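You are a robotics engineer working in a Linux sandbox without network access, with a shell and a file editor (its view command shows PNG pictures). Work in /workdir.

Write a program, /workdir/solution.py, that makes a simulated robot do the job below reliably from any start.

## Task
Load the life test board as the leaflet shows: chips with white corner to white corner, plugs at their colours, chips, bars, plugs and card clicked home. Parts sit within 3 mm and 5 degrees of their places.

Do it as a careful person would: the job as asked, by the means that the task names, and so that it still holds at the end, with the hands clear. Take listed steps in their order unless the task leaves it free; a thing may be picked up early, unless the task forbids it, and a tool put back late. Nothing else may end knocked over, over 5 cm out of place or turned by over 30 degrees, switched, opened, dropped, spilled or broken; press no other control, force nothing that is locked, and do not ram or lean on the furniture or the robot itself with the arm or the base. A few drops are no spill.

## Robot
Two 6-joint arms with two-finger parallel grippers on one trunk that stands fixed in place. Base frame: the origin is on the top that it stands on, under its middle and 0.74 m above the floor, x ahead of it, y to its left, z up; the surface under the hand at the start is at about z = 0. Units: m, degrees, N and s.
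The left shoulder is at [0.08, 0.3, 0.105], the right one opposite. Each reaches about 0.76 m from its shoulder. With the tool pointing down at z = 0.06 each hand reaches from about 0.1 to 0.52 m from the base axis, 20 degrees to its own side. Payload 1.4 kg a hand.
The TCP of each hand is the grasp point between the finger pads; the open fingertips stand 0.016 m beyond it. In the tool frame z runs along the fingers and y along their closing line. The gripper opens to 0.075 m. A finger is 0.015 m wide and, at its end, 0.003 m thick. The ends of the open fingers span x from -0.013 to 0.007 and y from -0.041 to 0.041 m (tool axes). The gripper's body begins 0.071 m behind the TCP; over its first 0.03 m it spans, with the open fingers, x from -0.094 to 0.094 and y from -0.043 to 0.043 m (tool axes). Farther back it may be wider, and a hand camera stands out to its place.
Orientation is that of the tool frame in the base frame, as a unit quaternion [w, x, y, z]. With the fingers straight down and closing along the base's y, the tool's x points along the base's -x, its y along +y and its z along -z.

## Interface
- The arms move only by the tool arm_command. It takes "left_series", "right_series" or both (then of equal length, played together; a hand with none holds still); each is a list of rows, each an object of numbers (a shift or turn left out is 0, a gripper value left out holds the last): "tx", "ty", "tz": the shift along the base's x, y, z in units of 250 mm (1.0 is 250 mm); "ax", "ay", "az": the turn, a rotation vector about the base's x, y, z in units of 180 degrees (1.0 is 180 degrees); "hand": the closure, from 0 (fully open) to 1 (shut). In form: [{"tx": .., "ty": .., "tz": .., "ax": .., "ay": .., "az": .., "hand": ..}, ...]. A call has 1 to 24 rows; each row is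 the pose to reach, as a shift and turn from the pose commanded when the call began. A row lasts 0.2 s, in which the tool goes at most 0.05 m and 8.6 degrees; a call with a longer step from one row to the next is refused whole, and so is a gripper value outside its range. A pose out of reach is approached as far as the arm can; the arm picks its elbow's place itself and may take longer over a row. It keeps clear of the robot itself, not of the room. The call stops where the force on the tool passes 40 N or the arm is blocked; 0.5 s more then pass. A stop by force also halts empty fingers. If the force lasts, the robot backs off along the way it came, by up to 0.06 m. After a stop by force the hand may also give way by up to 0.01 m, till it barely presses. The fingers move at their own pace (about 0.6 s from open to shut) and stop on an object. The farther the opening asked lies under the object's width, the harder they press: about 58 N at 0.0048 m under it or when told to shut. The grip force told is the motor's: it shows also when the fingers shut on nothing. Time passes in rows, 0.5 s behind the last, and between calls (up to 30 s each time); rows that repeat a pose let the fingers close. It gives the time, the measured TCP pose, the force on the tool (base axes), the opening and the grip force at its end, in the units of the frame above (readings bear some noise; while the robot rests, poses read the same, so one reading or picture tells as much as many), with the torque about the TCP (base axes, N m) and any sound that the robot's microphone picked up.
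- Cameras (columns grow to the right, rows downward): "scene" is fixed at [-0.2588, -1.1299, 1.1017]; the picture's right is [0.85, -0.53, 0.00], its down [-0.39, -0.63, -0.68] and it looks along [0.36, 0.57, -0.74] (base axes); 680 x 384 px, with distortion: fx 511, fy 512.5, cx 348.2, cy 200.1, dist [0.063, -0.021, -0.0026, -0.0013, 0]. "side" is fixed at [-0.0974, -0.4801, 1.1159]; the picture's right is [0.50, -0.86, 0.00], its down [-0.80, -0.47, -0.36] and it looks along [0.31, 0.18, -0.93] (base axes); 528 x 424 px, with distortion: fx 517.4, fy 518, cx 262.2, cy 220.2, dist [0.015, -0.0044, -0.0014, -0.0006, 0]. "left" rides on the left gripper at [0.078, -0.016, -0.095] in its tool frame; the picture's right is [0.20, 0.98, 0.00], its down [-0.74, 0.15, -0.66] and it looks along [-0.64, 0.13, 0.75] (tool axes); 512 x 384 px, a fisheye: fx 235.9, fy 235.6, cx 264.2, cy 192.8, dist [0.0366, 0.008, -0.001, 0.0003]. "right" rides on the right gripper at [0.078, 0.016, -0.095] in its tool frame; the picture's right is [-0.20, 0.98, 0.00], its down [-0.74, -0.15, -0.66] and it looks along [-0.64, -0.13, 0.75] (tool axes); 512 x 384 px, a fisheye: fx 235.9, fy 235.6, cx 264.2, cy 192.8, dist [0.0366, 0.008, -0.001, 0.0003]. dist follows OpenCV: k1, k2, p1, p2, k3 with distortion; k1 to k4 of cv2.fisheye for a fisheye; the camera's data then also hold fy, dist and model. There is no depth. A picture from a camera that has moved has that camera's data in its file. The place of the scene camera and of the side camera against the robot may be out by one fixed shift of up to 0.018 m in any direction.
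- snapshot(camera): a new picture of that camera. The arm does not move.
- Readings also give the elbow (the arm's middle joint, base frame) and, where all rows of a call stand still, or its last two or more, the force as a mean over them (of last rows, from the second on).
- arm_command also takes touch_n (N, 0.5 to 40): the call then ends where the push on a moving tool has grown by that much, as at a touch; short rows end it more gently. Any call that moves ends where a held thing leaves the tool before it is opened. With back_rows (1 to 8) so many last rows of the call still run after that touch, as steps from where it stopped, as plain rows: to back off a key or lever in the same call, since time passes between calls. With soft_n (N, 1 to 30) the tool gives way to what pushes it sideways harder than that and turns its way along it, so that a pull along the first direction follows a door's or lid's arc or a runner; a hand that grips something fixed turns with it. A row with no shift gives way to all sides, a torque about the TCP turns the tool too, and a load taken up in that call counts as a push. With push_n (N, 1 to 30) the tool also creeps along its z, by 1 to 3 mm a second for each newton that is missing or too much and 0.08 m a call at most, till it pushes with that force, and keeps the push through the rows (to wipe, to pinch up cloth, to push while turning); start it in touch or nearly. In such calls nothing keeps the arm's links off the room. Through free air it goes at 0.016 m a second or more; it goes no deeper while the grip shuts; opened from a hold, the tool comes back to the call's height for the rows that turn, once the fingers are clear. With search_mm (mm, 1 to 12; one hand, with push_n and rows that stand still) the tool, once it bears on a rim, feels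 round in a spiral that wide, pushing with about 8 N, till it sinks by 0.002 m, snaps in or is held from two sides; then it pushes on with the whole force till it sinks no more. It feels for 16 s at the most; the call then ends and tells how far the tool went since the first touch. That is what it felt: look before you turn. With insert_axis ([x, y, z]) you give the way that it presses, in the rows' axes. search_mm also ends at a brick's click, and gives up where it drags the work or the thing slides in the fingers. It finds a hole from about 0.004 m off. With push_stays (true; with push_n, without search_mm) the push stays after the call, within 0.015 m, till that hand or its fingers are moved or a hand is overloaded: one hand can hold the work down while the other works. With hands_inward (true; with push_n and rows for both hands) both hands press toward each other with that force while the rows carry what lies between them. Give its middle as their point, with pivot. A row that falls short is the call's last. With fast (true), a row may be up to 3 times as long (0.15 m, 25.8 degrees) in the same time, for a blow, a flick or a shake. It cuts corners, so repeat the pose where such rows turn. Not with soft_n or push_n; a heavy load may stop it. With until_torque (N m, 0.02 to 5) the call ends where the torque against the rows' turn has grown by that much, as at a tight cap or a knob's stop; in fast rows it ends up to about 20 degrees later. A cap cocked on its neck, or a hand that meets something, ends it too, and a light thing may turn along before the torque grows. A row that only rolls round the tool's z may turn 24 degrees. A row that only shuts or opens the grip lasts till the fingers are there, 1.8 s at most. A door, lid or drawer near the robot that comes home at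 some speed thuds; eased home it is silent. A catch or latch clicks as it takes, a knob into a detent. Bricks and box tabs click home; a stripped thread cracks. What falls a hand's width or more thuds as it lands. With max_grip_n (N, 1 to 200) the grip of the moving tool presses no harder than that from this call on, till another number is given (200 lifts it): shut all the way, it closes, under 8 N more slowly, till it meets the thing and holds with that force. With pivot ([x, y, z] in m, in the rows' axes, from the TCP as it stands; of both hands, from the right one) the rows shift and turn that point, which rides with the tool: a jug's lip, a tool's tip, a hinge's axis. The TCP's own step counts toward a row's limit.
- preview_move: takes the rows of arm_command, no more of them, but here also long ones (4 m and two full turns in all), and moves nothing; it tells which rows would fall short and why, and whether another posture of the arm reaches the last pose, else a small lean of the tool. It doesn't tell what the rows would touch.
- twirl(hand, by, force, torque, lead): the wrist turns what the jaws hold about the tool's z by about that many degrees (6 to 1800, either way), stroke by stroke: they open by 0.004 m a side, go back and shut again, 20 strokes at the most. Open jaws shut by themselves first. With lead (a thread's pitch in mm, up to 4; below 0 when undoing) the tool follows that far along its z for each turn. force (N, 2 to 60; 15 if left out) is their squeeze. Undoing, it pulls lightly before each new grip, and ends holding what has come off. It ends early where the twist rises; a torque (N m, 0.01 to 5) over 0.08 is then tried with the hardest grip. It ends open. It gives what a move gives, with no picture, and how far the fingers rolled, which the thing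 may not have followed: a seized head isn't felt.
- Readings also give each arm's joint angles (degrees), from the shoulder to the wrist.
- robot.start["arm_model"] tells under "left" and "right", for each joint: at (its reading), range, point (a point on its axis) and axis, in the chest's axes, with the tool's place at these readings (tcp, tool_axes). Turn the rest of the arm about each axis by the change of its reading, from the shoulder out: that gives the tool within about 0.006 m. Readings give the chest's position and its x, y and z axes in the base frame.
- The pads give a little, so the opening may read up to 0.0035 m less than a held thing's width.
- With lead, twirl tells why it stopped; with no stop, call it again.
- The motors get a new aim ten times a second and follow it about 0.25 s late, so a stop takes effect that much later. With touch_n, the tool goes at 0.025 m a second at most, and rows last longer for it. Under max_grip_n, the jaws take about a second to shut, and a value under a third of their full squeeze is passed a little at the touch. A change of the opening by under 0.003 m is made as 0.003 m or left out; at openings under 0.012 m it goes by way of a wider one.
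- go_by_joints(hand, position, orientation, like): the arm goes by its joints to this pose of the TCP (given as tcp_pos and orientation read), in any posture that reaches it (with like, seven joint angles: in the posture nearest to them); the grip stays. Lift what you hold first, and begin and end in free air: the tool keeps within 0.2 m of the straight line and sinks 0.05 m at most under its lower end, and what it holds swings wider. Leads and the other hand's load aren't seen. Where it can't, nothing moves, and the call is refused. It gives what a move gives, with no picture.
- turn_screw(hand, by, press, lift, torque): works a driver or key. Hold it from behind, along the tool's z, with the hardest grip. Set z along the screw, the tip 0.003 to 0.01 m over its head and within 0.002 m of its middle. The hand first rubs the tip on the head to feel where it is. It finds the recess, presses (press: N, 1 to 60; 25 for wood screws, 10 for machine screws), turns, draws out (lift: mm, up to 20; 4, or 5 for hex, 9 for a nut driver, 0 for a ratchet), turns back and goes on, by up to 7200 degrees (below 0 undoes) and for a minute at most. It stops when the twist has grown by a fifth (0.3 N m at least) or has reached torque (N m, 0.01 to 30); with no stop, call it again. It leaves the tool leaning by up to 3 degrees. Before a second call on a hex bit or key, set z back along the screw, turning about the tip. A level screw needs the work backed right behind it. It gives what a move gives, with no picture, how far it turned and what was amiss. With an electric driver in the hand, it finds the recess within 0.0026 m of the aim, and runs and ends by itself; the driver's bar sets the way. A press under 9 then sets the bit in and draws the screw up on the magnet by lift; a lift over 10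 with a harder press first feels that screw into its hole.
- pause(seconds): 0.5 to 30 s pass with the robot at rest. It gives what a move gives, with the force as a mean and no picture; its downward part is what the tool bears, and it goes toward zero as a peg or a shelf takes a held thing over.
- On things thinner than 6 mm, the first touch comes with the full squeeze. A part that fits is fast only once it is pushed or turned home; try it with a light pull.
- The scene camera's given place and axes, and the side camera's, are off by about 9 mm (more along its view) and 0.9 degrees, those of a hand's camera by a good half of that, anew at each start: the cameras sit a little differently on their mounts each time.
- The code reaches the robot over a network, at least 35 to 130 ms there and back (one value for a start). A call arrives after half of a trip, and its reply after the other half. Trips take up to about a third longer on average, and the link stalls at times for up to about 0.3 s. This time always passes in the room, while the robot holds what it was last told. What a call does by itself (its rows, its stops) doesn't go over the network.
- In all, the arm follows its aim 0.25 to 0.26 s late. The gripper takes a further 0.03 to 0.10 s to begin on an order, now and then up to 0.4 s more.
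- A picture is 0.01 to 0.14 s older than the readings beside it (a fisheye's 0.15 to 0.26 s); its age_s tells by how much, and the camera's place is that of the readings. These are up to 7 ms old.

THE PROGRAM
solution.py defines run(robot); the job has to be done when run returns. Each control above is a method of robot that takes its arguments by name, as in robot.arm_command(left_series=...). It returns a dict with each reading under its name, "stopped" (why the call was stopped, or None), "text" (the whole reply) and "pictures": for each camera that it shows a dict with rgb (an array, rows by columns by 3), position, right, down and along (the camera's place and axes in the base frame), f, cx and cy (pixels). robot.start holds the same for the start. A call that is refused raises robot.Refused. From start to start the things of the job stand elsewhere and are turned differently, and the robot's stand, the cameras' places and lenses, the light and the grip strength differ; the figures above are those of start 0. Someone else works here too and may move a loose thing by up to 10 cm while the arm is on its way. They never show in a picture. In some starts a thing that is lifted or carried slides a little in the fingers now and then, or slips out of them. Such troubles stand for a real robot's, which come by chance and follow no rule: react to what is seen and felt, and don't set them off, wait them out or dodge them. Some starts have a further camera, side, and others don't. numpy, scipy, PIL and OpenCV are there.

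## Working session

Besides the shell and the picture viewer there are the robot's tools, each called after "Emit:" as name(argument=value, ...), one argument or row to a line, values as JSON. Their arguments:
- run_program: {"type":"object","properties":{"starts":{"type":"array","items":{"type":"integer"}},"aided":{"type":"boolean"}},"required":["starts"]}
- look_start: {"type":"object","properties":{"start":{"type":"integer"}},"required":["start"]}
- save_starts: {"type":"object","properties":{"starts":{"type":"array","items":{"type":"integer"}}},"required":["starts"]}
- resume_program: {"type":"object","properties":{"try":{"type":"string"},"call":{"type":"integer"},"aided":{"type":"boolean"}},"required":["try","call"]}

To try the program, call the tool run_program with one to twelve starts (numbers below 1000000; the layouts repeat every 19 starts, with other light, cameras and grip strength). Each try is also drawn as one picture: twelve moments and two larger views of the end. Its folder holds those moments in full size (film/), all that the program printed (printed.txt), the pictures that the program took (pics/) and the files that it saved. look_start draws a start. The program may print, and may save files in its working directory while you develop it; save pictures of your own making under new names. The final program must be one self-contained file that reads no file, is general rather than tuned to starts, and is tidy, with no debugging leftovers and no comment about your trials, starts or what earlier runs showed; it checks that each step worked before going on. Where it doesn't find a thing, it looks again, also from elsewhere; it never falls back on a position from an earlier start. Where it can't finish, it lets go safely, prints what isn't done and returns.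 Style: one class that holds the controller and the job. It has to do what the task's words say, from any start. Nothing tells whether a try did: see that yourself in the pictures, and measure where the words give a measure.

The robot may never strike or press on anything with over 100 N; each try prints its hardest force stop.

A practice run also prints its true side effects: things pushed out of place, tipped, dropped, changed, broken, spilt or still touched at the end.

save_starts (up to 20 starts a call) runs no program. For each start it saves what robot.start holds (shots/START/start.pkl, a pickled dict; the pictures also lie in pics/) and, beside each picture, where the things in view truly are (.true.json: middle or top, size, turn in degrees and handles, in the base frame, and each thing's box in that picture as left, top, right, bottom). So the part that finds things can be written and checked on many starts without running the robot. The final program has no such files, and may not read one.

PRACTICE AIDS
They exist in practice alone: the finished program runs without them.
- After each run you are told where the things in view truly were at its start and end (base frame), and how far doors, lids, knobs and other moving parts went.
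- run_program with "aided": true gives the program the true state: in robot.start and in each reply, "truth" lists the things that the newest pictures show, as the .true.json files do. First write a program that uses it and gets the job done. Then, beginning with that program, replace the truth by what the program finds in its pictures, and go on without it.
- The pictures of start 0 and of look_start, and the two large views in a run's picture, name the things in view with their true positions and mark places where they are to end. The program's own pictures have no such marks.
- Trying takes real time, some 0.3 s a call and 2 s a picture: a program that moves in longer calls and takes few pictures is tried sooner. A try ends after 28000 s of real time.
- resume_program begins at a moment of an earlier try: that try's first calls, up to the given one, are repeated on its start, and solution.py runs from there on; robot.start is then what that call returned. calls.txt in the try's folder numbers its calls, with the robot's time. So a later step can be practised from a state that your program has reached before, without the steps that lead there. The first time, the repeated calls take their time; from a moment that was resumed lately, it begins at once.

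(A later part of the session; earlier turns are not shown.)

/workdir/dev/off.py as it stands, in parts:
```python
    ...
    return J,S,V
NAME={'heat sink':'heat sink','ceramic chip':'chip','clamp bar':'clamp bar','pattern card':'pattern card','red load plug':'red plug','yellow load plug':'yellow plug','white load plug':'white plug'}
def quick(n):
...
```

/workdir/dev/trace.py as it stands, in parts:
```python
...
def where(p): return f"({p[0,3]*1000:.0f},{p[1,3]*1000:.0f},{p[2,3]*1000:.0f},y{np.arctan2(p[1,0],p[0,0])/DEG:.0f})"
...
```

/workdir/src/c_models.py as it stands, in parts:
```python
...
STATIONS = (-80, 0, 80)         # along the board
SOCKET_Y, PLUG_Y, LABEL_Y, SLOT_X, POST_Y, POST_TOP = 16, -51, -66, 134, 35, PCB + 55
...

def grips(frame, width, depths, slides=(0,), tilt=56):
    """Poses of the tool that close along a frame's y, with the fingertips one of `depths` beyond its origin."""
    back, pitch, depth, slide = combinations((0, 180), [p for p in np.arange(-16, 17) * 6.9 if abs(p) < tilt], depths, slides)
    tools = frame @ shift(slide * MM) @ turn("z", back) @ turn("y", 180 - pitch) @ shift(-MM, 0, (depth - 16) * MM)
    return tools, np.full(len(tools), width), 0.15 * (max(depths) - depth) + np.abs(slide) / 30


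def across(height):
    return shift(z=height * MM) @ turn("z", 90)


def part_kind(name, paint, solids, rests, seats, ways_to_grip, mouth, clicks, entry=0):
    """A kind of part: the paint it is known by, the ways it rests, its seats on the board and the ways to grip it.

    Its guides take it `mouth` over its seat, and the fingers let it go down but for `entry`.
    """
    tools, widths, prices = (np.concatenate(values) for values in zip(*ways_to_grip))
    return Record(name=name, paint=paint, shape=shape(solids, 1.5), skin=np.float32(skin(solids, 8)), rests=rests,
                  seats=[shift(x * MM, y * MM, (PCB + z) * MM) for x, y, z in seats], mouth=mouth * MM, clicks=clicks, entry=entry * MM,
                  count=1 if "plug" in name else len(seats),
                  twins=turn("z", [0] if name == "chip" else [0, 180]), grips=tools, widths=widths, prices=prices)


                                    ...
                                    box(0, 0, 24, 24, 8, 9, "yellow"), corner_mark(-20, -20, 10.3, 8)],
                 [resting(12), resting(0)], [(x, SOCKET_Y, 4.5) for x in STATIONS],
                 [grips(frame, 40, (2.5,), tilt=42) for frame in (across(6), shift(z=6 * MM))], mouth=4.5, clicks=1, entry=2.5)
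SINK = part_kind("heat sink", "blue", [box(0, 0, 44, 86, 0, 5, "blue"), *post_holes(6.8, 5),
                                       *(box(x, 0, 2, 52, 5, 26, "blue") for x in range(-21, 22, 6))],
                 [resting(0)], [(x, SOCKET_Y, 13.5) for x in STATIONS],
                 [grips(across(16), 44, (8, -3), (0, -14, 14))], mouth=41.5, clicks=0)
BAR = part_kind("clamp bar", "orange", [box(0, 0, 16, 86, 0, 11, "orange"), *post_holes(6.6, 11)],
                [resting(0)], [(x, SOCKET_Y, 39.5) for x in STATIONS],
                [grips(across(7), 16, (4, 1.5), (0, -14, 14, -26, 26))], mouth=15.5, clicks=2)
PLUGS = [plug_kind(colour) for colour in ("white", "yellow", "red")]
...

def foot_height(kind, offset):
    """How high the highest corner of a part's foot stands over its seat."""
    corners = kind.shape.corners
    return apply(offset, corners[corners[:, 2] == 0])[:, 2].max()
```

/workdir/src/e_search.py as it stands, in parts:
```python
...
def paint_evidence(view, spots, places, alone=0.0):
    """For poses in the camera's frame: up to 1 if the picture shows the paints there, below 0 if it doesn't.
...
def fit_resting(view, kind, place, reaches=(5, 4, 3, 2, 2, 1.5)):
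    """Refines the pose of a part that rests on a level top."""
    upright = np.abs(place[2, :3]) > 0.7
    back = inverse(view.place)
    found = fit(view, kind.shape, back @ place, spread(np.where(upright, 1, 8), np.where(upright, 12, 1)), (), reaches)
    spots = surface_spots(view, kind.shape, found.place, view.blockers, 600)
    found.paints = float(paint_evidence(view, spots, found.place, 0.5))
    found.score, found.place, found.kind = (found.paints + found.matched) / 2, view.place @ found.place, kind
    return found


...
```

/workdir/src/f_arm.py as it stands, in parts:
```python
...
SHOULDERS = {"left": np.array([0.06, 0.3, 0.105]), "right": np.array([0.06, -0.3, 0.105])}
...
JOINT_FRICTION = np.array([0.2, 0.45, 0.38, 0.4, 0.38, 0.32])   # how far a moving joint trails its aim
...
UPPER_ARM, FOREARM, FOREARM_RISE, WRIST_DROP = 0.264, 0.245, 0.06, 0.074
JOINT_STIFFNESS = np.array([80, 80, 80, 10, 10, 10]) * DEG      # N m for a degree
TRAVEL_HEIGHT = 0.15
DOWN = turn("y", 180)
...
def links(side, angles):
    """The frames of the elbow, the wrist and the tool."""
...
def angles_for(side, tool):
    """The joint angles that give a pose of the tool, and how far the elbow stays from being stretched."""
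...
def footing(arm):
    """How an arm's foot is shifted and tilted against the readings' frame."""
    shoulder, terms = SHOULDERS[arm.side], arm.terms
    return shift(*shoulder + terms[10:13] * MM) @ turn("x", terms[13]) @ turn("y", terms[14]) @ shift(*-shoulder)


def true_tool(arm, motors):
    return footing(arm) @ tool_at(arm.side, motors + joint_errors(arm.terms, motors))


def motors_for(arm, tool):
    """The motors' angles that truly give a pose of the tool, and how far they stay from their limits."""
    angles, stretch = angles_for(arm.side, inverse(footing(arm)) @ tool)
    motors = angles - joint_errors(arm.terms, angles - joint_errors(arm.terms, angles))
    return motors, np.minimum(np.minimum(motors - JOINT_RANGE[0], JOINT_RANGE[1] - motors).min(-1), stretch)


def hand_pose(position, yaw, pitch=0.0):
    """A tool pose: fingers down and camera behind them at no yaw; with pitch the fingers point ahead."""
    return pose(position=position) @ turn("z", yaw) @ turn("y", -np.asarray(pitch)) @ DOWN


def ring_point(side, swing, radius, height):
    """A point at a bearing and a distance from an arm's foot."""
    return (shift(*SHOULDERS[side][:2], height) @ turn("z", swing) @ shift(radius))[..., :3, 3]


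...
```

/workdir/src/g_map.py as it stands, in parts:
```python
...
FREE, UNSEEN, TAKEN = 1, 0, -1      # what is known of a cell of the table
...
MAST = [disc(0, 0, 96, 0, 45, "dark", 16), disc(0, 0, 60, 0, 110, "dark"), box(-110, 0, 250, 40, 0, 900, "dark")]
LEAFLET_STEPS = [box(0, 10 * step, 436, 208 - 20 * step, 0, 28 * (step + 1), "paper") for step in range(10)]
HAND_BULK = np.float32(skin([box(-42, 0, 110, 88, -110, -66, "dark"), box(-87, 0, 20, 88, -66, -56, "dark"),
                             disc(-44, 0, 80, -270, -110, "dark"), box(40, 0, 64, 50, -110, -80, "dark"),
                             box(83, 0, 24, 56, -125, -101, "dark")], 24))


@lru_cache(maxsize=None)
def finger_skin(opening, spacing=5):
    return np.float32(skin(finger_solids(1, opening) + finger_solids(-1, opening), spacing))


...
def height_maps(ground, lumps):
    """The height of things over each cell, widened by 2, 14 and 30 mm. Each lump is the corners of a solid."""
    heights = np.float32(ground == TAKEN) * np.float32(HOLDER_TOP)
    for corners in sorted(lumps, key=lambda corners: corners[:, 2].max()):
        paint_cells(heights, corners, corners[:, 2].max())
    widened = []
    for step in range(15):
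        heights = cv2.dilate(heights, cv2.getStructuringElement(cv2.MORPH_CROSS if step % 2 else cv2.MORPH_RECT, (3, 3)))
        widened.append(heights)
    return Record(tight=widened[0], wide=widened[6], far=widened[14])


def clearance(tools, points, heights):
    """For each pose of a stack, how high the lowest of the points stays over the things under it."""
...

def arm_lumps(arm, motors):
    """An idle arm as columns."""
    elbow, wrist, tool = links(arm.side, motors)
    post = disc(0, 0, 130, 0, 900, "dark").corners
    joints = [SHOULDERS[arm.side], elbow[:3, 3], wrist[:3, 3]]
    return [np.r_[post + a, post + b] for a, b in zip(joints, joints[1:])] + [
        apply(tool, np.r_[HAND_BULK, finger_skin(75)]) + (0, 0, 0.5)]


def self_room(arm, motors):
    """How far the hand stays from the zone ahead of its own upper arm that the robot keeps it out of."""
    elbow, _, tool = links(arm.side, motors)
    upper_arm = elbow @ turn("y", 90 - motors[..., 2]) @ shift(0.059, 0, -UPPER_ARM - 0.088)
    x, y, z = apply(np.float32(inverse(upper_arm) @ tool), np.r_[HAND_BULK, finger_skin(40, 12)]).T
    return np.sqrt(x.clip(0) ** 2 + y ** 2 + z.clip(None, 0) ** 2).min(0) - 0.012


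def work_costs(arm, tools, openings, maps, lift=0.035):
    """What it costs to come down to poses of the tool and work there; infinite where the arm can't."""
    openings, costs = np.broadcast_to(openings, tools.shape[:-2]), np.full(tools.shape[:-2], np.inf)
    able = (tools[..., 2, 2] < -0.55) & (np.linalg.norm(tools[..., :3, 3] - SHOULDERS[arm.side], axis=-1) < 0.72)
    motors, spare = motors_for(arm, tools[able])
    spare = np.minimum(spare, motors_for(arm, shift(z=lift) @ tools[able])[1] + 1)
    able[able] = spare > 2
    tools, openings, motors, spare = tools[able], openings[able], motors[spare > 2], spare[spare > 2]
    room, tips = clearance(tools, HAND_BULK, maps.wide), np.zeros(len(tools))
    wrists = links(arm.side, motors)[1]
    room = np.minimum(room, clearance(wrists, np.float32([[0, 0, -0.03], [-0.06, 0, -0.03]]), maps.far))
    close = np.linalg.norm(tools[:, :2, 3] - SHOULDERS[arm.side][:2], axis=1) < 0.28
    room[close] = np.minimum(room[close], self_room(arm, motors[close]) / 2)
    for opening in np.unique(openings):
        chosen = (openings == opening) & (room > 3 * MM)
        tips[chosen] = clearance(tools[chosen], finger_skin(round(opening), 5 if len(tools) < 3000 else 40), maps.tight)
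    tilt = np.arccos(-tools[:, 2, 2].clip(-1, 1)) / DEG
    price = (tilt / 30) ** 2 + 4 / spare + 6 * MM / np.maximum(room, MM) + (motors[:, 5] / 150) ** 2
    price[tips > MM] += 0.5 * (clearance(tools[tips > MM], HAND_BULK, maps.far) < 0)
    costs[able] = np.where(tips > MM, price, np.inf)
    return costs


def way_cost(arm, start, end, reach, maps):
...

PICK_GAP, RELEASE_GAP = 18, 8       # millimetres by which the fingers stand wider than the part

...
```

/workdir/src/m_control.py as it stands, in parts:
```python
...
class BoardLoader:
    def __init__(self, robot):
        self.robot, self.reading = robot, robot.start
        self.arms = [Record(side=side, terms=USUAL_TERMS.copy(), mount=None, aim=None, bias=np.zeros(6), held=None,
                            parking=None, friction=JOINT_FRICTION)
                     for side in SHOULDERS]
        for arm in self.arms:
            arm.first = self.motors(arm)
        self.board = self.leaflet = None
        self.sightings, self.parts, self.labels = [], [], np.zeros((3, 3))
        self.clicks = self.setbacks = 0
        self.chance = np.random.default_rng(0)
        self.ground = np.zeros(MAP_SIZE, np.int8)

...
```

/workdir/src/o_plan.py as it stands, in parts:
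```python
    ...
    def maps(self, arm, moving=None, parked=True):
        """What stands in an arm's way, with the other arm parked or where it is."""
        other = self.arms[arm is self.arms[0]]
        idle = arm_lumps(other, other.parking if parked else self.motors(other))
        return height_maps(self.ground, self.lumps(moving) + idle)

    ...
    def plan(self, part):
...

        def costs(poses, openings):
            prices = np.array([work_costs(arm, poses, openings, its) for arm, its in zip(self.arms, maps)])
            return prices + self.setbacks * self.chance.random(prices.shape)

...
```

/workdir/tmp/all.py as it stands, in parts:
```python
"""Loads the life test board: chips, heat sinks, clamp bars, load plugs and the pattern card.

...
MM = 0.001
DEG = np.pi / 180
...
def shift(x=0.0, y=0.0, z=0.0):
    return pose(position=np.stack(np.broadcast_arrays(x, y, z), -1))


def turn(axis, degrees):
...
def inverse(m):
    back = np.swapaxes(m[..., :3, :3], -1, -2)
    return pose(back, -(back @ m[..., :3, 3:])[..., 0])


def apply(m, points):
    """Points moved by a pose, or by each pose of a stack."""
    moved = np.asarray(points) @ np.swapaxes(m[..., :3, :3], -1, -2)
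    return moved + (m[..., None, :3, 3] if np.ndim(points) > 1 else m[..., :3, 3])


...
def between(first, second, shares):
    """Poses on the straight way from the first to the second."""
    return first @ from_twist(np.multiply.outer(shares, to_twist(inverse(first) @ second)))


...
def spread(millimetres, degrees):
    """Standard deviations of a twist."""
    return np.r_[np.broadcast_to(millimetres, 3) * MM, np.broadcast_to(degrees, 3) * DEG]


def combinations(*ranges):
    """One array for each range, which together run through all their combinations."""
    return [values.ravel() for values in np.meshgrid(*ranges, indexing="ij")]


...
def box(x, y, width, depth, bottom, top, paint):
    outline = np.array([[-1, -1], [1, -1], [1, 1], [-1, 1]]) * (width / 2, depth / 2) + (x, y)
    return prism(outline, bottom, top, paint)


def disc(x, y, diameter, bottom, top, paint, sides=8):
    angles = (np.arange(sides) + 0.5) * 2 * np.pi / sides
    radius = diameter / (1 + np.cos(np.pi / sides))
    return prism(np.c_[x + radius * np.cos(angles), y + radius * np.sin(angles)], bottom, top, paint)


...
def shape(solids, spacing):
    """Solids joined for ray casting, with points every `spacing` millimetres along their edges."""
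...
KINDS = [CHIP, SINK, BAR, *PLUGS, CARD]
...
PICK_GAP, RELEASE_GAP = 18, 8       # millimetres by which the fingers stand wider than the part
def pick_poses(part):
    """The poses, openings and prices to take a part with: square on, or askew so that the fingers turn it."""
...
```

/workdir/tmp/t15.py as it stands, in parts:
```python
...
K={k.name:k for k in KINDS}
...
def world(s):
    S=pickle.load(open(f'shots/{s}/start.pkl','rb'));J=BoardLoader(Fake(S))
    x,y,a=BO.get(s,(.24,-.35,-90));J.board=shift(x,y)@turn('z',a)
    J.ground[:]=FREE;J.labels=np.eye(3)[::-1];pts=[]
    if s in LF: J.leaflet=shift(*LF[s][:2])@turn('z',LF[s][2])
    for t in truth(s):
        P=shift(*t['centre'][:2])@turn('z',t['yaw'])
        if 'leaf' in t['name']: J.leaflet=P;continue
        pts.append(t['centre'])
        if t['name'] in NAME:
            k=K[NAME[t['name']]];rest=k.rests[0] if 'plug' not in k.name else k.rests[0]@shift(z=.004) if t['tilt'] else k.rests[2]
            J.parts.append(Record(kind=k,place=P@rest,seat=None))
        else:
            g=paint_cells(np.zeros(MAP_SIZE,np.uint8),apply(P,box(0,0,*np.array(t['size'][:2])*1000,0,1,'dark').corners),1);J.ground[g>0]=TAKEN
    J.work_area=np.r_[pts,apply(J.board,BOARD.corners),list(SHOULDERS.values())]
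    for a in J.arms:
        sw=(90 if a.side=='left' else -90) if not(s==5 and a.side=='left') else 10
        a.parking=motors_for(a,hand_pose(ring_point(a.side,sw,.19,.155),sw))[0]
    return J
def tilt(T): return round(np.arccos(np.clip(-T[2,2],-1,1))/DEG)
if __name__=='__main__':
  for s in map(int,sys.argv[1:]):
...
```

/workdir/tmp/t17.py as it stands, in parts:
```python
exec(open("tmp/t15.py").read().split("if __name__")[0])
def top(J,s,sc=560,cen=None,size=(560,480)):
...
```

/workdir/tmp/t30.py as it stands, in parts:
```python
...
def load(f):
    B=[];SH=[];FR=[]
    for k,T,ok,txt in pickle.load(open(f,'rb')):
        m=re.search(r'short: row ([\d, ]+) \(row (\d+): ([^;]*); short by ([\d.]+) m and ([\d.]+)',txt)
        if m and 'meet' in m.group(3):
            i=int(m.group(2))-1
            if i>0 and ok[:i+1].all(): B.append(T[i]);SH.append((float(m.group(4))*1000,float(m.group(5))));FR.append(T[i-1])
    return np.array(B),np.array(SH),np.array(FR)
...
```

```bash
cd /workdir && python - <<'E'
import re
def sub(f,a,b,n=1):
    s=open(f).read();assert s.count(a)>=1,(f,a);open(f,'w').write(s.replace(a,b) if n==0 else s.replace(a,b,n))
g='src/g_map.py'
s=open(g).read()
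a=s.index('MAST = ');b=s.index('LEAFLET_STEPS')
s=s[:a]+'''MAST = [disc(0, 0, 104, 0, 60, "dark", 16), disc(0, 0, 72, 0, 100, "dark"),
        *(box(-105 - 10 * step, 0, 260 - 20 * step, 46, 0, 150 + 48 * step, "dark") for step in range(12))]
'''+s[b:]
s=s.replace('''box(83, 0, 24, 56, -125, -101, "dark")], 24))
''','''box(83, 0, 24, 56, -125, -101, "dark")], 24))
WRIST_BULK = np.float32([[-60, 0, -30], [0, 0, -30], [45, 0, -106], [75, 0, -106], [105, 0, -106]]) * MM
''')
a=s.index('def arm_lumps');b=s.index('PICK_GAP')
s=s[:a]+'''def arm_lumps(arm, motors):
    """An idle arm as columns."""
    elbow, wrist, tool = links(arm.side, motors)
    shoulder, post = SHOULDERS[arm.side], disc(0, 0, 90, 0, 45, "dark").corners
    joints = [*np.linspace(shoulder, elbow[:3, 3], 5), wrist[:3, 3], apply(wrist, WRIST_BULK[-1]) + (0, 0, 0.03)]
    return [np.r_[post + a, post + b] for a, b in zip(joints, joints[1:])] + [
        disc(0, 0, 100, 0, 45, "dark").corners + shoulder, apply(tool, np.r_[HAND_BULK, finger_skin(75)])]


def self_room(arm, motors):
    """How far the hand stays from the zone ahead of its upper arm, and from postures, that the robot itself bars."""
    elbow, _, tool = links(arm.side, motors)
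    upper_arm = elbow @ turn("y", 90 - motors[:, 2]) @ shift(0.059, 0, -UPPER_ARM - 0.088)
    room, bent = np.ones(len(motors)), motors[:, 2] > 95
    x, y, z = apply(np.float32(inverse(upper_arm[bent]) @ tool[bent]), np.r_[HAND_BULK, finger_skin(40, 12)]).T
    room[bent] = np.sqrt(x.clip(0) ** 2 + y ** 2 + z.clip(None, 0) ** 2).min(0) - 0.012
    for barred in arm.barred:
        room = np.minimum(room, (np.linalg.norm((motors - barred) * JOINT_LEVERS, axis=1) - 3) * 3 * MM)
    return room


def body_room(arm, motors, tools, maps):
    """How far the hand's body and the wrist stay from all things."""
    wrists = footing(arm) @ links(arm.side, motors)[1]
    return np.min([clearance(tools, HAND_BULK, maps.wide), clearance(wrists, WRIST_BULK, maps.far),
                   self_room(arm, motors) / 2], axis=0)


def work_costs(arm, tools, openings, maps, strict=1.0):
    """What it costs to come down to poses of the tool and work there; infinite where the arm can't."""
    openings, costs = np.broadcast_to(openings, tools.shape[:-2]), np.full(tools.shape[:-2], np.inf)
    able = (tools[..., 2, 2] < -0.45 - 0.1 * strict) & (np.linalg.norm(tools[..., :3, 3] - SHOULDERS[arm.side], axis=-1) < 0.72)
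    motors, spare = motors_for(arm, tools[able])
    spare = np.minimum(spare, motors_for(arm, shift(z=0.035) @ tools[able])[1] + 1)
    kept = spare > 0.5 + 1.5 * strict
    able[able] = kept
    tools, openings, motors, spare = tools[able], openings[able], motors[kept], spare[kept]
    room, tips = body_room(arm, motors, tools, maps), np.zeros(len(tools))
    for opening in np.unique(openings):
        chosen = (openings == opening) & (room > 3 * MM * strict)
        tips[chosen] = clearance(tools[chosen], finger_skin(round(opening), 5 if len(tools) < 3000 else 40), maps.tight)
    tilt, clear = np.arccos(-tools[:, 2, 2].clip(-1, 1)) / DEG, tips > MM * strict
    price = (tilt / 30) ** 2 + 4 / spare + 6 * MM / np.maximum(room, MM) + (motors[:, 5] / 150) ** 2
    price[clear] += 0.5 * (clearance(tools[clear], HAND_BULK, maps.far) < 0)
    costs[able] = np.where(clear, price, np.inf)
    return costs


def way_cost(arm, start, end, reach, maps):
    """The price of passing near things on a straight move of the joints. `reach` are the fingers' and load's points."""
    motors = np.linspace(start, end, int(np.abs(end - start).max() / 1.5) + 2)
    tools, points = true_tool(arm, motors), np.r_[reach, HAND_BULK]
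    body = body_room(arm, motors, tools, maps)
    if min(clearance(tools, points, maps.tight).min(), body.min()) < -2 * MM:
        return np.inf
    return (np.clip(20 - np.minimum(clearance(tools, reach, maps.wide), body) / MM, 0, 40) * 0.5
            + np.clip(15 - clearance(tools, points, maps.far) / MM, 0, 40) * 0.05).sum()


def route(arm, start, goal, reach, maps):
    """The postures to pass on the cheapest way to a goal, or None. Straight up from either end is always allowed."""
    ends, lifts = true_tool(arm, np.array([start, goal])), shift(z=np.array([0.02, 0.04, 0.07, 0.1]))[:, None]
    level = hand_pose(ends[:, :3, 3], np.arctan2(-ends[:, 0, 1], ends[:, 1, 1]) / DEG)
    halfway = np.array([between(end, flat, 0.5) for end, flat in zip(ends, level)])
    swing, radius, roll = combinations(np.arange(-140, 141, 20), (0.2, 0.3), (start[5], goal[5], 0))
    tools = np.concatenate([ends, *lifts @ ends, *lifts @ halfway, *lifts @ level,
                            hand_pose(ring_point(arm.side, swing, radius, TRAVEL_HEIGHT), swing - roll)])
    nodes, spare = motors_for(arm, tools)
    nodes[:2], usable = (start, goal), clearance(tools, np.r_[reach, HAND_BULK], maps.wide) > 0
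    usable[:10] = True
    usable[2:] &= spare[2:] > 0.5
    costs = np.linalg.norm((nodes[:, None] - nodes) * JOINT_LEVERS, axis=-1) + 5
    costs[~usable] = costs[:, ~usable] = np.inf
    checked = np.zeros(costs.shape, bool)
    while True:
        before, path = dijkstra(costs, indices=1, return_predecessors=True)[1], [0]
        while path[-1] > 1 or len(path) == 1:
            path.append(before[path[-1]])
        if path[-1] < 0:
            return None
        unchecked = [(i, j) for i, j in zip(path, path[1:]) if not checked[i, j]]
        if not unchecked:
            return nodes[path[1:]]
        for i, j in unchecked:
            price = way_cost(arm, nodes[i], nodes[j], reach, maps)
            costs[i, j] = costs[j, i] = costs[i, j] + (min(price, 100) if abs(i - j) == 2 and i + j < 18 else price)
            checked[i, j] = checked[j, i] = True


'''+s[b:]
open(g,'w').write(s)
sub('src/f_arm.py','TRAVEL_HEIGHT =','JOINT_LEVERS = np.array([1, 1, 1, 0.6, 0.5, 0.4])               # how much a joint moves the hand\nTRAVEL_HEIGHT =')
sub('src/m_control.py','parking=None, friction=JOINT_FRICTION)','parking=None, friction=JOINT_FRICTION, barred=[])')
sub('src/o_plan.py','''def costs(poses, openings):
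            prices = np.array([work_costs(arm, poses, openings, its) for arm, its in zip(self.arms, maps)])''','''def costs(poses, openings):
            prices = np.array([work_costs(arm, poses, openings, its, 0.3 if arm.held else 1) for arm, its in zip(self.arms, maps)])''')
sub('tmp/t15.py',"ring_point(a.side,sw,.19,.155)","ring_point(a.side,sw,.38 if sw!=10 else .19,.155)")
E
cat > tmp/t33.py <<'E'
exec(open("tmp/t15.py").read().split("if __name__")[0])
B,SH,FR,OK=pickle.load(open('tmp/bound2.pkl','rb'))
J=world(0);J.parts=[];J.board=None;J.leaflet=None;J.ground[:]=FREE;a=J.arms[1];a.terms=0*a.terms;maps=J.maps(a)
def room(T):
    q=angles_for('right',T)[0];return np.minimum(body_room(a,q,T,maps),clearance(T,finger_skin(40),maps.tight))*1000
b=room(B);print((b>3).mean(),np.percentile(b,[50,90,95,99]).round(),(room(FR)<3).mean());k=b>3
print(np.c_[angles_for('right',B[k])[0],B[k,:3,3]*1000,b[k]].round()[:15])
E
python tmp/t33.py; (OMP_NUM_THREADS=1 python tmp/t15.py 5 10 11 12 > tmp/o1 & OMP_NUM_THREADS=1 python tmp/t15.py 6 13 14 15 >tmp/o2; wait); cat tmp/o1 tmp/o2
```

```text
0.04113110539845758 [-112.  -56.  -19.   44.] 0.903598971722365
[[ 108.   41.   59.   82.   91.  -47.  -32.   97.   77.   60.]
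 [  82.   50.   57.   77.   90.   88.   84.  158.   23.    5.]
 [  78.   39.   79.   58.   68.   94.   52.  161.   39.   21.]
 [ 109.   40.   61.   74.   46.  -88. -166.  108.   91.   73.]
 [  77.   53.   54.   77.   75.   81.   84.  166.   23.    5.]
 [ 123.  -24.  136.   66.   84.  -97.  -15. -139.   69.   17.]
 [ 108.   52.   36.   83.   82.  -45.  -79.  156.   90.   73.]
 [ 106.   43.   74.   78.  113.  -65.   53.   86.   40.   22.]
 [ 106.   40.   72.   80.  114.  -67.   53.   96.   69.   52.]
 [  88.   34.   78.   53.   70.  -53.   52.  155.   44.    8.]
 [ 109.   46.   46.   87.   80.  -95.  -76.  146.   92.   74.]
 [ 106.   46.   53.   83.  107.  -89.   20.  162.   87.   69.]
 [  36.   -7.  144.   60.   74.   40.  101. -182.   21.    4.]
 [ 127.  -20.  132.   69.   88.  -96.  -16. -137.   73.   23.]
 [ 106.   41.   71.   67.   85.  -67.  -37.  120.   26.    9.]]
5 ch:L0>0(1) ch:L0>0(1) ch:L0>0(1) he:L0s>0(7) he:L0>0(2) he:L7>7(3) cl:L14s>14(9) cl:FAIL cl:L48s>48(20) wh:FAIL ye:L7>7(20)L49>41L0>0 re:L42s>42(28)L49>41L0>0 pa:L14>14(2) [24s]
10 ch:R0>0(1) ch:R0>0(2) ch:L0>0(8)R0>0 he:R0>0(2) he:R7>7(2) he:R7>7(4) cl:R7>7(1) cl:R0>0(1) cl:R0>0(2) wh:R35>55(17)R14>14 ye:FAIL re:R35>55(12) pa:R0>0(2) [16s]
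11 ch:L0>0(1) ch:L0>0(2) ch:FAIL he:L0>0(1) he:L0>0(2) he:L14>14(5) cl:L0>0(1) cl:L48s>48(20)L0>0 cl:L14>14(7) wh:R0>0(17)R49>41 ye:L35>55(16)L7>7 re:FAIL pa:L0>0(1) [13s]
12 ch:L0>0(1) ch:L0s>0(7) ch:L7>7(8)R0>0 he:L7>7(1) he:R7>7(1) he:L7>7(2) cl:R0>0(1) cl:R0>0(2) cl:R7>7(2) wh:FAIL ye:L49>41(14)R0>0 re:R0>0(19)R49>41R0>0 pa:R0>0(1) [16s]
6 ch:L0>0(2) ch:L0>0(2) ch:R21>21(7)R0>0 he:L0>0(1) he:L7>7(2) he:R7>7(1) cl:R0>0(1) cl:R14>14(2) cl:R7>7(2) wh:R14>14(19)R35>55 ye:L49>41(14)R7>7 re:R0>0(19)R49>41R0>0 pa:R0>0(1) [19s]
13 ch:L0>0(6)R0>0 ch:R0>0(2) ch:R0s>0(8) he:L7>7(3) he:R0>0(2) he:R0>0(2) cl:R7>7(1) cl:R0>0(2) cl:R7>7(3) wh:R14>14(5) ye:R0>0(19)L49>41R0>0 re:R0>0(1) pa:R0>0(2) [11s]
14 ch:L0>0(1) ch:L0>0(2) ch:FAIL he:L0>0(1) he:L0>0(2) he:L7>7(10)L14>14 cl:R21>21(5) cl:L7>7(3) cl:R0>0(9)L7>7 wh:R49s>41(16) ye:L7>7(22)R49>41L7>7 re:FAIL pa:L7>7(1) [24s]
15 ch:L0>0(1) ch:L0>0(2) ch:FAIL he:L0>0(1) he:L0>0(2) he:L14>14(5) cl:L0>0(3) cl:L7>7(2) cl:R0>0(9)L7>7 wh:L0>0(16)R49>41 ye:L0>0(21)R49>41L7>7 re:FAIL pa:L7>7(1) [24s]
```

```bash
cd /workdir && cat > tmp/t16.py <<'E'
exec(open("tmp/t15.py").read().split("if __name__")[0])
def why(J,p,tools,openings,top=3):
    tools=tools.reshape(-1,4,4);openings=np.asarray(openings).ravel()
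    for a in J.arms:
        maps=J.maps(a,p);m,sp=motors_for(a,tools);sp=np.minimum(sp,motors_for(a,shift(z=.035)@tools)[1]+1)
        k=np.flatnonzero((sp>-2)&(tools[:,2,2]<-.3))
        if not len(k): print('  ',a.side,'no reach',sp.max().round());continue
        T=tools[k];M=np.c_[sp[k]*3,self_room(a,m[k])*1000,clearance(T,HAND_BULK,maps.wide)*1000,clearance(footing(a)@links(a.side,m[k])[1],WRIST_BULK,maps.far)*1000,[5+1000*clearance(t[None],finger_skin(round(o)),maps.tight)[0] for t,o in zip(T,openings[k])]]
        for i in np.argsort(-M.min(1))[:top]: print('  ',a.side,'spare*3,self,bulk,wrist,tips+5',M[i].round(),'tilt',tilt(T[i]),'open',openings[k[i]],m[k[i]].round())
def case(s,name,near=None,seat=None):
    J=world(s);k=K[name];ps=[p for p in J.parts if p.kind is k];p=ps[0] if near is None else ps[near]
    for kk in KINDS[:KINDS.index(k)] if 0 else KINDS[:[x.name for x in KINDS].index(name)]:
        if 'plug' not in kk.name:
            for q,st in zip([q for q in J.parts if q.kind is kk],kk.seats): q.seat=st;q.place=J.board@st
    if seat is None:
        print(s,name,'pick',p.place[:3,3]);T,o,_=pick_poses(p);why(J,p,T,o)
    else:
        S=J.board@shift(z=k.entry)@k.seats[seat]@k.twins;print(s,name,'seat',S[0,:3,3]);why(J,p,S[:,None]@k.grips,np.tile(k.widths+RELEASE_GAP,(len(S),1)))
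if __name__=='__main__':
    case(5,'clamp bar',1);case(5,'white plug');case(10,'yellow plug');case(12,'white plug');case(11,'chip',0,0);case(11,'red plug',0,0)
E
python tmp/t16.py
```

```text
5 clamp bar pick [0.549 0.584 0.   ]
   left spare*3,self,bulk,wrist,tips+5 [  12. 1000.   -6.   95.    7.] tilt 35 open 37.0 [ 19.  65.  42.  66.  56. 103.]
   left spare*3,self,bulk,wrist,tips+5 [  -0. 1000.   -6.   94.    6.] tilt 35 open 37.0 [ 17.  67.  37.  69.  56. 101.]
   left spare*3,self,bulk,wrist,tips+5 [   3. 1000.   -8.   92.    5.] tilt 35 open 37.0 [ 18.  67.  39.  68.  56. 102.]
   right no reach -7.0
5 white plug pick [0.671 0.344 0.007]
   left spare*3,self,bulk,wrist,tips+5 [   7. 1000.   29.  166.    5.] tilt 34 open 51.0 [ 6. 61. 43. 43. 93.  4.]
   left spare*3,self,bulk,wrist,tips+5 [  33. 1000.   18.  153.    5.] tilt 41 open 46.0 [  1.  56.  55.  33.  71. -23.]
   left spare*3,self,bulk,wrist,tips+5 [  45. 1000.   12.  148.    5.] tilt 41 open 43.0 [ 4. 52. 62. 26. 82. -9.]
   right no reach -7.0
10 yellow plug pick [ 0.147 -0.347  0.007]
   left spare*3,self,bulk,wrist,tips+5 [   7. 1000. -202. -108. -232.] tilt 48 open 51.0 [-86.  64.  41.  28.  76. -14.]
   left spare*3,self,bulk,wrist,tips+5 [  43. 1000. -210.  -89. -233.] tilt 55 open 51.0 [-87.  57.  59.  10.  74. -13.]
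   left spare*3,self,bulk,wrist,tips+5 [  51. 1000. -210.  -36. -245.] tilt 55 open 65.0 [-83.  55.  64.   6.  89.  -2.]
   right spare*3,self,bulk,wrist,tips+5 [49.  0.  4. 27.  2.] tilt 35 open 41.0 [-82.   7. 141.  63.  75.  25.]
   right spare*3,self,bulk,wrist,tips+5 [46.  0.  4. 31.  5.] tilt 35 open 41.0 [-82.   7. 141.  64.  75.  25.]
   right spare*3,self,bulk,wrist,tips+5 [43. -0.  7. 33.  8.] tilt 35 open 41.0 [-83.   7. 140.  65.  75.  24.]
12 white plug pick [ 0.129 -0.244  0.007]
   left spare*3,self,bulk,wrist,tips+5 [111. 144.  14. 145.  -2.] tilt 49 open 62.0 [-82.  30. 103.  -2.  88.  -3.]
   left spare*3,self,bulk,wrist,tips+5 [124. 144.  -4. 122.  -3.] tilt 55 open 62.0 [-82.  28. 112. -15.  87.  -3.]
   left spare*3,self,bulk,wrist,tips+5 [121. 146.  -6. 121.   1.] tilt 55 open 65.0 [-82.  29. 110. -14.  87.  -3.]
   right spare*3,self,bulk,wrist,tips+5 [47.  4.  1. 46.  4.] tilt 35 open 46.0 [ -2.   7. 141.  64.  73.  26.]
   right spare*3,self,bulk,wrist,tips+5 [47.  4.  1. 46.  4.] tilt 35 open 38.0 [ -2.   7. 141.  64.  73.  26.]
   right spare*3,self,bulk,wrist,tips+5 [48. -0. 15.  9.  0.] tilt 28 open 43.0 [  9.   3. 140.  63.  78.  24.]
11 chip seat [0.216 0.28  0.025]
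   left spare*3,self,bulk,wrist,tips+5 [30.  7. 30. 59.  4.] tilt 21 open 48 [ -4.  10. 121.  71.  92.  -4.]
   left spare*3,self,bulk,wrist,tips+5 [18. 11. 21.  7.  4.] tilt 28 open 48 [ -4.  17. 117.  75.  92.  -4.]
   left spare*3,self,bulk,wrist,tips+5 [48. 37. 32. 56.  3.] tilt 35 open 48 [ 37.   1. 139.  64. 116. -48.]
   right spare*3,self,bulk,wrist,tips+5 [  40. 1000.  -18.  119.    2.] tilt 41 open 48 [ 72.  49.  60.  30.  78. -13.]
11 red plug seat [0.149 0.28  0.018]
   left spare*3,self,bulk,wrist,tips+5 [23. -6. -5. 30.  5.] tilt 28 open 22 [-58.  -9. 142.  72.  76.  30.]
   left spare*3,self,bulk,wrist,tips+5 [23. -6. -5. 30.  5.] tilt 28 open 22 [-58.  -9. 142.  72.  76.  30.]
   left spare*3,self,bulk,wrist,tips+5 [21. -6.  8. 33.  9.] tilt 28 open 22 [-58.  -9. 141.  73.  76.  29.]
   right spare*3,self,bulk,wrist,tips+5 [  74. 1000.  -57.  134.   21.] tilt 48 open 22 [79. 39. 81. 13. 81. -7.]
   right spare*3,self,bulk,wrist,tips+5 [  74. 1000.  -57.  134.   21.] tilt 48 open 22 [79. 39. 81. 13. 81. -7.]
   right spare*3,self,bulk,wrist,tips+5 [  92. 1000.  -58.  126.   21.] tilt 55 open 22 [79. 35. 91. -2. 80. -6.]
```

```bash
cd /workdir && python - <<'E'
def sub(f,a,b,n=1):
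    s=open(f).read();assert s.count(a)>=1,(f,a);open(f,'w').write(s.replace(a,b) if n==0 else s.replace(a,b,n))
def cut(f,a,b,new):
    s=open(f).read();i=s.index(a);j=s.index(b,i) if b else len(s);open(f,'w').write(s[:i]+new+s[j:])
g='src/g_map.py'
sub(g,'widened by 2, 14 and 30 mm','widened by 2, 6, 14 and 30 mm')
sub(g,'tight=widened[0], wide','tight=widened[0], near=widened[2], wide')
cut(g,'def self_room','def route','''def self_room(arm, motors):
    """About how far the hand stays from the zone ahead of its own upper arm that the robot keeps it out of."""
    room, bent = np.ones(len(motors)), motors[:, 2] > 95
    elbow, _, tool = links(arm.side, motors[bent])
    upper_arm = elbow @ turn("y", 90 - motors[bent, 2]) @ shift(0.059, 0, -UPPER_ARM - 0.088)
    x, y, z = apply(np.float32(inverse(upper_arm) @ tool), np.r_[HAND_BULK, finger_skin(40, 12)]).T
    room[bent] = np.sqrt(x.clip(0) ** 2 + y ** 2 + z.clip(None, 0) ** 2).min(0) - 0.012
    for barred in arm.barred:
        room[np.linalg.norm((motors - barred) * JOINT_LEVERS, axis=1) < 4] = -1
    return room


def body_room(arm, motors, tools, hand_map, wrist_map):
    """How far the hand's body and the wrist stay over all things."""
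    wrists = footing(arm) @ links(arm.side, motors)[1]
    return np.minimum(clearance(tools, HAND_BULK, hand_map), clearance(wrists, WRIST_BULK, wrist_map))


def work_costs(arm, tools, openings, maps, strict=1.0):
    """What it costs to come down to poses of the tool and work there; infinite where the arm can't."""
    openings, costs = np.broadcast_to(openings, tools.shape[:-2]), np.full(tools.shape[:-2], np.inf)
    able = (tools[..., 2, 2] < -0.45 - 0.1 * strict) & (np.linalg.norm(tools[..., :3, 3] - SHOULDERS[arm.side], axis=-1) < 0.74)
    motors, spare = motors_for(arm, tools[able])
    spare = np.minimum(spare, motors_for(arm, shift(z=0.035) @ tools[able])[1] + 1)
    kept = spare > 0.5 + 1.5 * strict
    able[able] = kept
    tools, openings, motors, spare = tools[able], openings[able], motors[kept], spare[kept]
    room, own = body_room(arm, motors, tools, maps.wide, maps.far), self_room(arm, motors)
    clear, tight = own > -11 * MM, room < MM
    clear[tight] &= body_room(arm, motors[tight], tools[tight], maps.near, maps.wide) > MM * strict
    for opening in np.unique(openings):
        chosen = (openings == opening) & clear
        fingers = finger_skin(round(opening), 5 if len(tools) < 3000 else 40)
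        clear[chosen] = clearance(tools[chosen], fingers, maps.tight) > MM * strict
    tilt = np.arccos(-tools[:, 2, 2].clip(-1, 1)) / DEG
    price = (tilt / 30) ** 2 + (tilt / 50) ** 8 + 4 / spare + (motors[:, 5] / 150) ** 2
    price += 8 * MM / np.maximum(room, MM) + 16 * MM / np.maximum(own, 2 * MM) - np.minimum(own, 0) / MM / 2
    price[clear] += 0.5 * (clearance(tools[clear], HAND_BULK, maps.far) < 0)
    costs[able] = np.where(clear, price, np.inf)
    return costs


def way_cost(arm, start, end, reach, maps):
    """The price of passing near things on a straight move of the joints. `reach` are the fingers' and load's points."""
    motors = np.linspace(start, end, int(np.abs(end - start).max() / 1.5) + 2)
    tools, own = true_tool(arm, motors), self_room(arm, motors)
    if min(clearance(tools, reach, maps.tight).min(), body_room(arm, motors, tools, maps.tight, maps.wide).min(),
           own.min() + 10 * MM) < -2 * MM:
        return np.inf
    room = np.min([clearance(tools, reach, maps.wide), body_room(arm, motors, tools, maps.wide, maps.far), own], axis=0)
    return (np.clip(20 - room / MM, 0, 40) * 0.5
            + np.clip(15 - clearance(tools, np.r_[reach, HAND_BULK], maps.far) / MM, 0, 40) * 0.05).sum()


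''')
# models
c='src/c_models.py'
cut(c,'def grips(','def across','''def grips(frame, width, depths, slides=(0,), tilt=56, flush=False):
    """Poses of the tool that close along a frame's y, with the fingertips one of `depths` beyond its origin.

    If `flush`, the lower corner of leaning fingertips goes no deeper than that.
    """
    back, pitch, depth, slide = combinations((0, 180), [p for p in np.arange(-16, 17) * 6.9 if abs(p) < tilt], depths, slides)
    lift = flush * 5.5 * np.abs(np.sin(pitch * DEG))
    tools = frame @ shift(slide * MM, 0, lift * MM) @ turn("z", back) @ turn("y", 180 - pitch) @ shift(-MM, 0, (depth - 16) * MM)
    return tools, np.full(len(tools), width), 0.15 * (max(depths) - depth) + np.abs(slide) / 30 + lift / 2


''')
sub(c,'''entry=entry * MM,
                  count=1 if "plug" in name else len(seats),
''','''entry=entry * MM,
''')
sub(c,'[(x, SOCKET_Y, 4.5) for x in STATIONS],','[(x, SOCKET_Y, 5.5) for x in STATIONS],')
sub(c,'[grips(frame, 40, (2.5,), tilt=42) for frame in (across(6), shift(z=6 * MM))], mouth=4.5, clicks=1, entry=2.5)','[grips(frame, 40, (2,), tilt=36, flush=True) for frame in (across(6), shift(z=6 * MM))], mouth=3.5, clicks=1, entry=2)')
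sub(c,'mouth=15.5, clicks=2)','mouth=15, clicks=1)');sub(c,'SOCKET_Y, 39.5)','SOCKET_Y, 40)')
sub(c,'mouth=41.5,','mouth=40.5,');sub(c,'SOCKET_Y, 13.5)','SOCKET_Y, 14.5)')
cut(c,'def foot_height',None,'''def foot_height(kind, offset):
    """How high a part's foot stands over its seat: its middle, or its highest corner if it leans."""
    corners = kind.shape.corners
    return max(offset[2, 3], apply(offset, corners[corners[:, 2] == 0])[:, 2].max() - 0.7 * MM)


def levelled(kind, resting_place, seen):
    """A resting pose, slid and turned on its level to where a part is seen."""
    change = seen @ inverse(resting_place)
    middle, goal = apply(resting_place, kind.shape.middle), apply(seen, kind.shape.middle)
    return shift(*goal[:2]) @ turn("z", np.arctan2(change[1, 0], change[0, 0]) / DEG) @ shift(*-middle[:2]) @ resting_place


''')
e='src/e_search.py'
sub(e,'''spread(np.where(upright, 1, 8), np.where(upright, 12, 1))''','''spread(np.where(upright, 1.5, 8), np.where(upright, 12, 1))''')
sub(e,'''    found.score, found.place, found.kind = (found.paints + found.matched) / 2, view.place @ found.place, kind
''','''    found.score, found.seen = (found.paints + found.matched) / 2, view.place @ found.place
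    found.place = levelled(kind, place, found.seen)
''')
sub(e,'''    found.paints = float(paint_evidence(view, spots, found.place, 0.5))
    found.score, found.seen = (found.paints + found.matched) / 2, view.place @ found.place
''','''    found.score = float(paint_evidence(view, spots, found.place, 0.5) + found.matched) / 2
    found.seen = view.place @ found.place
''')
E
sed -n 1,60p src/d_vision.py
```

```text
# ---------------------------------------------------------------- pictures

def project(view, points):
    """Pixels of points given in the camera's frame."""
    x, y, z = points[..., 0], points[..., 1], points[..., 2]
    k = view.dist
    if view.fisheye:
        radius = np.hypot(x, y) + 1e-12
        angle = np.arctan2(radius, z)
        a2 = angle * angle
        scale = angle * (1 + a2 * (k[0] + a2 * (k[1] + a2 * (k[2] + a2 * k[3])))) / radius
        x, y = x * scale, y * scale
    else:
        x, y = x / np.maximum(z, 1e-3), y / np.maximum(z, 1e-3)
        r2 = np.minimum(x * x + y * y, 2.0)
        scale = 1 + r2 * (k[0] + r2 * (k[1] + r2 * k[4]))
        x, y = (x * scale + 2 * k[2] * x * y + k[3] * (r2 + 2 * x * x),
                y * scale + 2 * k[3] * x * y + k[2] * (r2 + 2 * y * y))
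    return np.stack([x, y], -1) * view.focal + view.centre


def rays_of(view, pixels):
    """Unit rays in the camera's frame through pixels."""
    aim = flat = (np.asarray(pixels, float) - view.centre) / view.focal
    for _ in range(7):
        if view.fisheye:
            angle = np.linalg.norm(flat, axis=-1, keepdims=True)
            rays = np.concatenate([unit(flat) * np.sin(angle), np.cos(angle)], -1)
        else:
            rays = unit(np.concatenate([flat, np.ones_like(flat[..., :1])], -1))
        flat = flat + 0.9 * (aim - (project(view, rays) - view.centre) / view.focal)
    return rays


def sample(image, pixels, method=cv2.INTER_LINEAR):
    """Values of an image at pixels in an array of any shape; nothing outside it."""
    flat = pixels.reshape(-1, 2).astype(np.float32)
    padded = np.r_[flat, np.zeros((1024 - len(flat) % 1024, 2), np.float32)].reshape(-1, 1024, 2)
    values = cv2.remap(image, padded, None, method)
    return values.reshape(-1, *image.shape[2:])[:len(flat)].reshape(*pixels.shape[:-1], *image.shape[2:])


def tone(rgb, table):
    """Brightness, red against green and green against blue, all relative to the table's colour."""
    r, g, b = np.moveaxis(np.log(rgb / table + 0.06) - np.log(1.06), -1, 0)
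    return np.stack([(r + g + b) / 3, r - g, g - b], -1)


def make_view(picture, place):
    """A picture ready for use, taken by a camera at `place`: each pixel has a share of each paint."""
    rgb = picture["rgb"].astype(np.float32)
    view = Record(rgb=rgb, place=place, focal=np.array([picture["f"], picture.get("fy", picture["f"])]),
                  centre=np.array([picture["cx"], picture["cy"]]), fisheye=picture.get("model") == "fisheye",
                  dist=np.array(picture.get("dist", np.zeros(5))), blockers=[])
    grid = np.stack(np.meshgrid(np.arange(rgb.shape[1]), np.arange(rgb.shape[0])), -1)
    view.usable = np.ones(rgb.shape[:2], np.float32)
    if view.fisheye:
        view.usable[np.linalg.norm(grid - view.centre, axis=-1) > 250] = 0
    view.usable[:2] = view.usable[-2:] = view.usable[:, :2] = view.usable[:, -2:] = 0
    smooth = cv2.GaussianBlur(rgb, (0, 0), 0.6)
```

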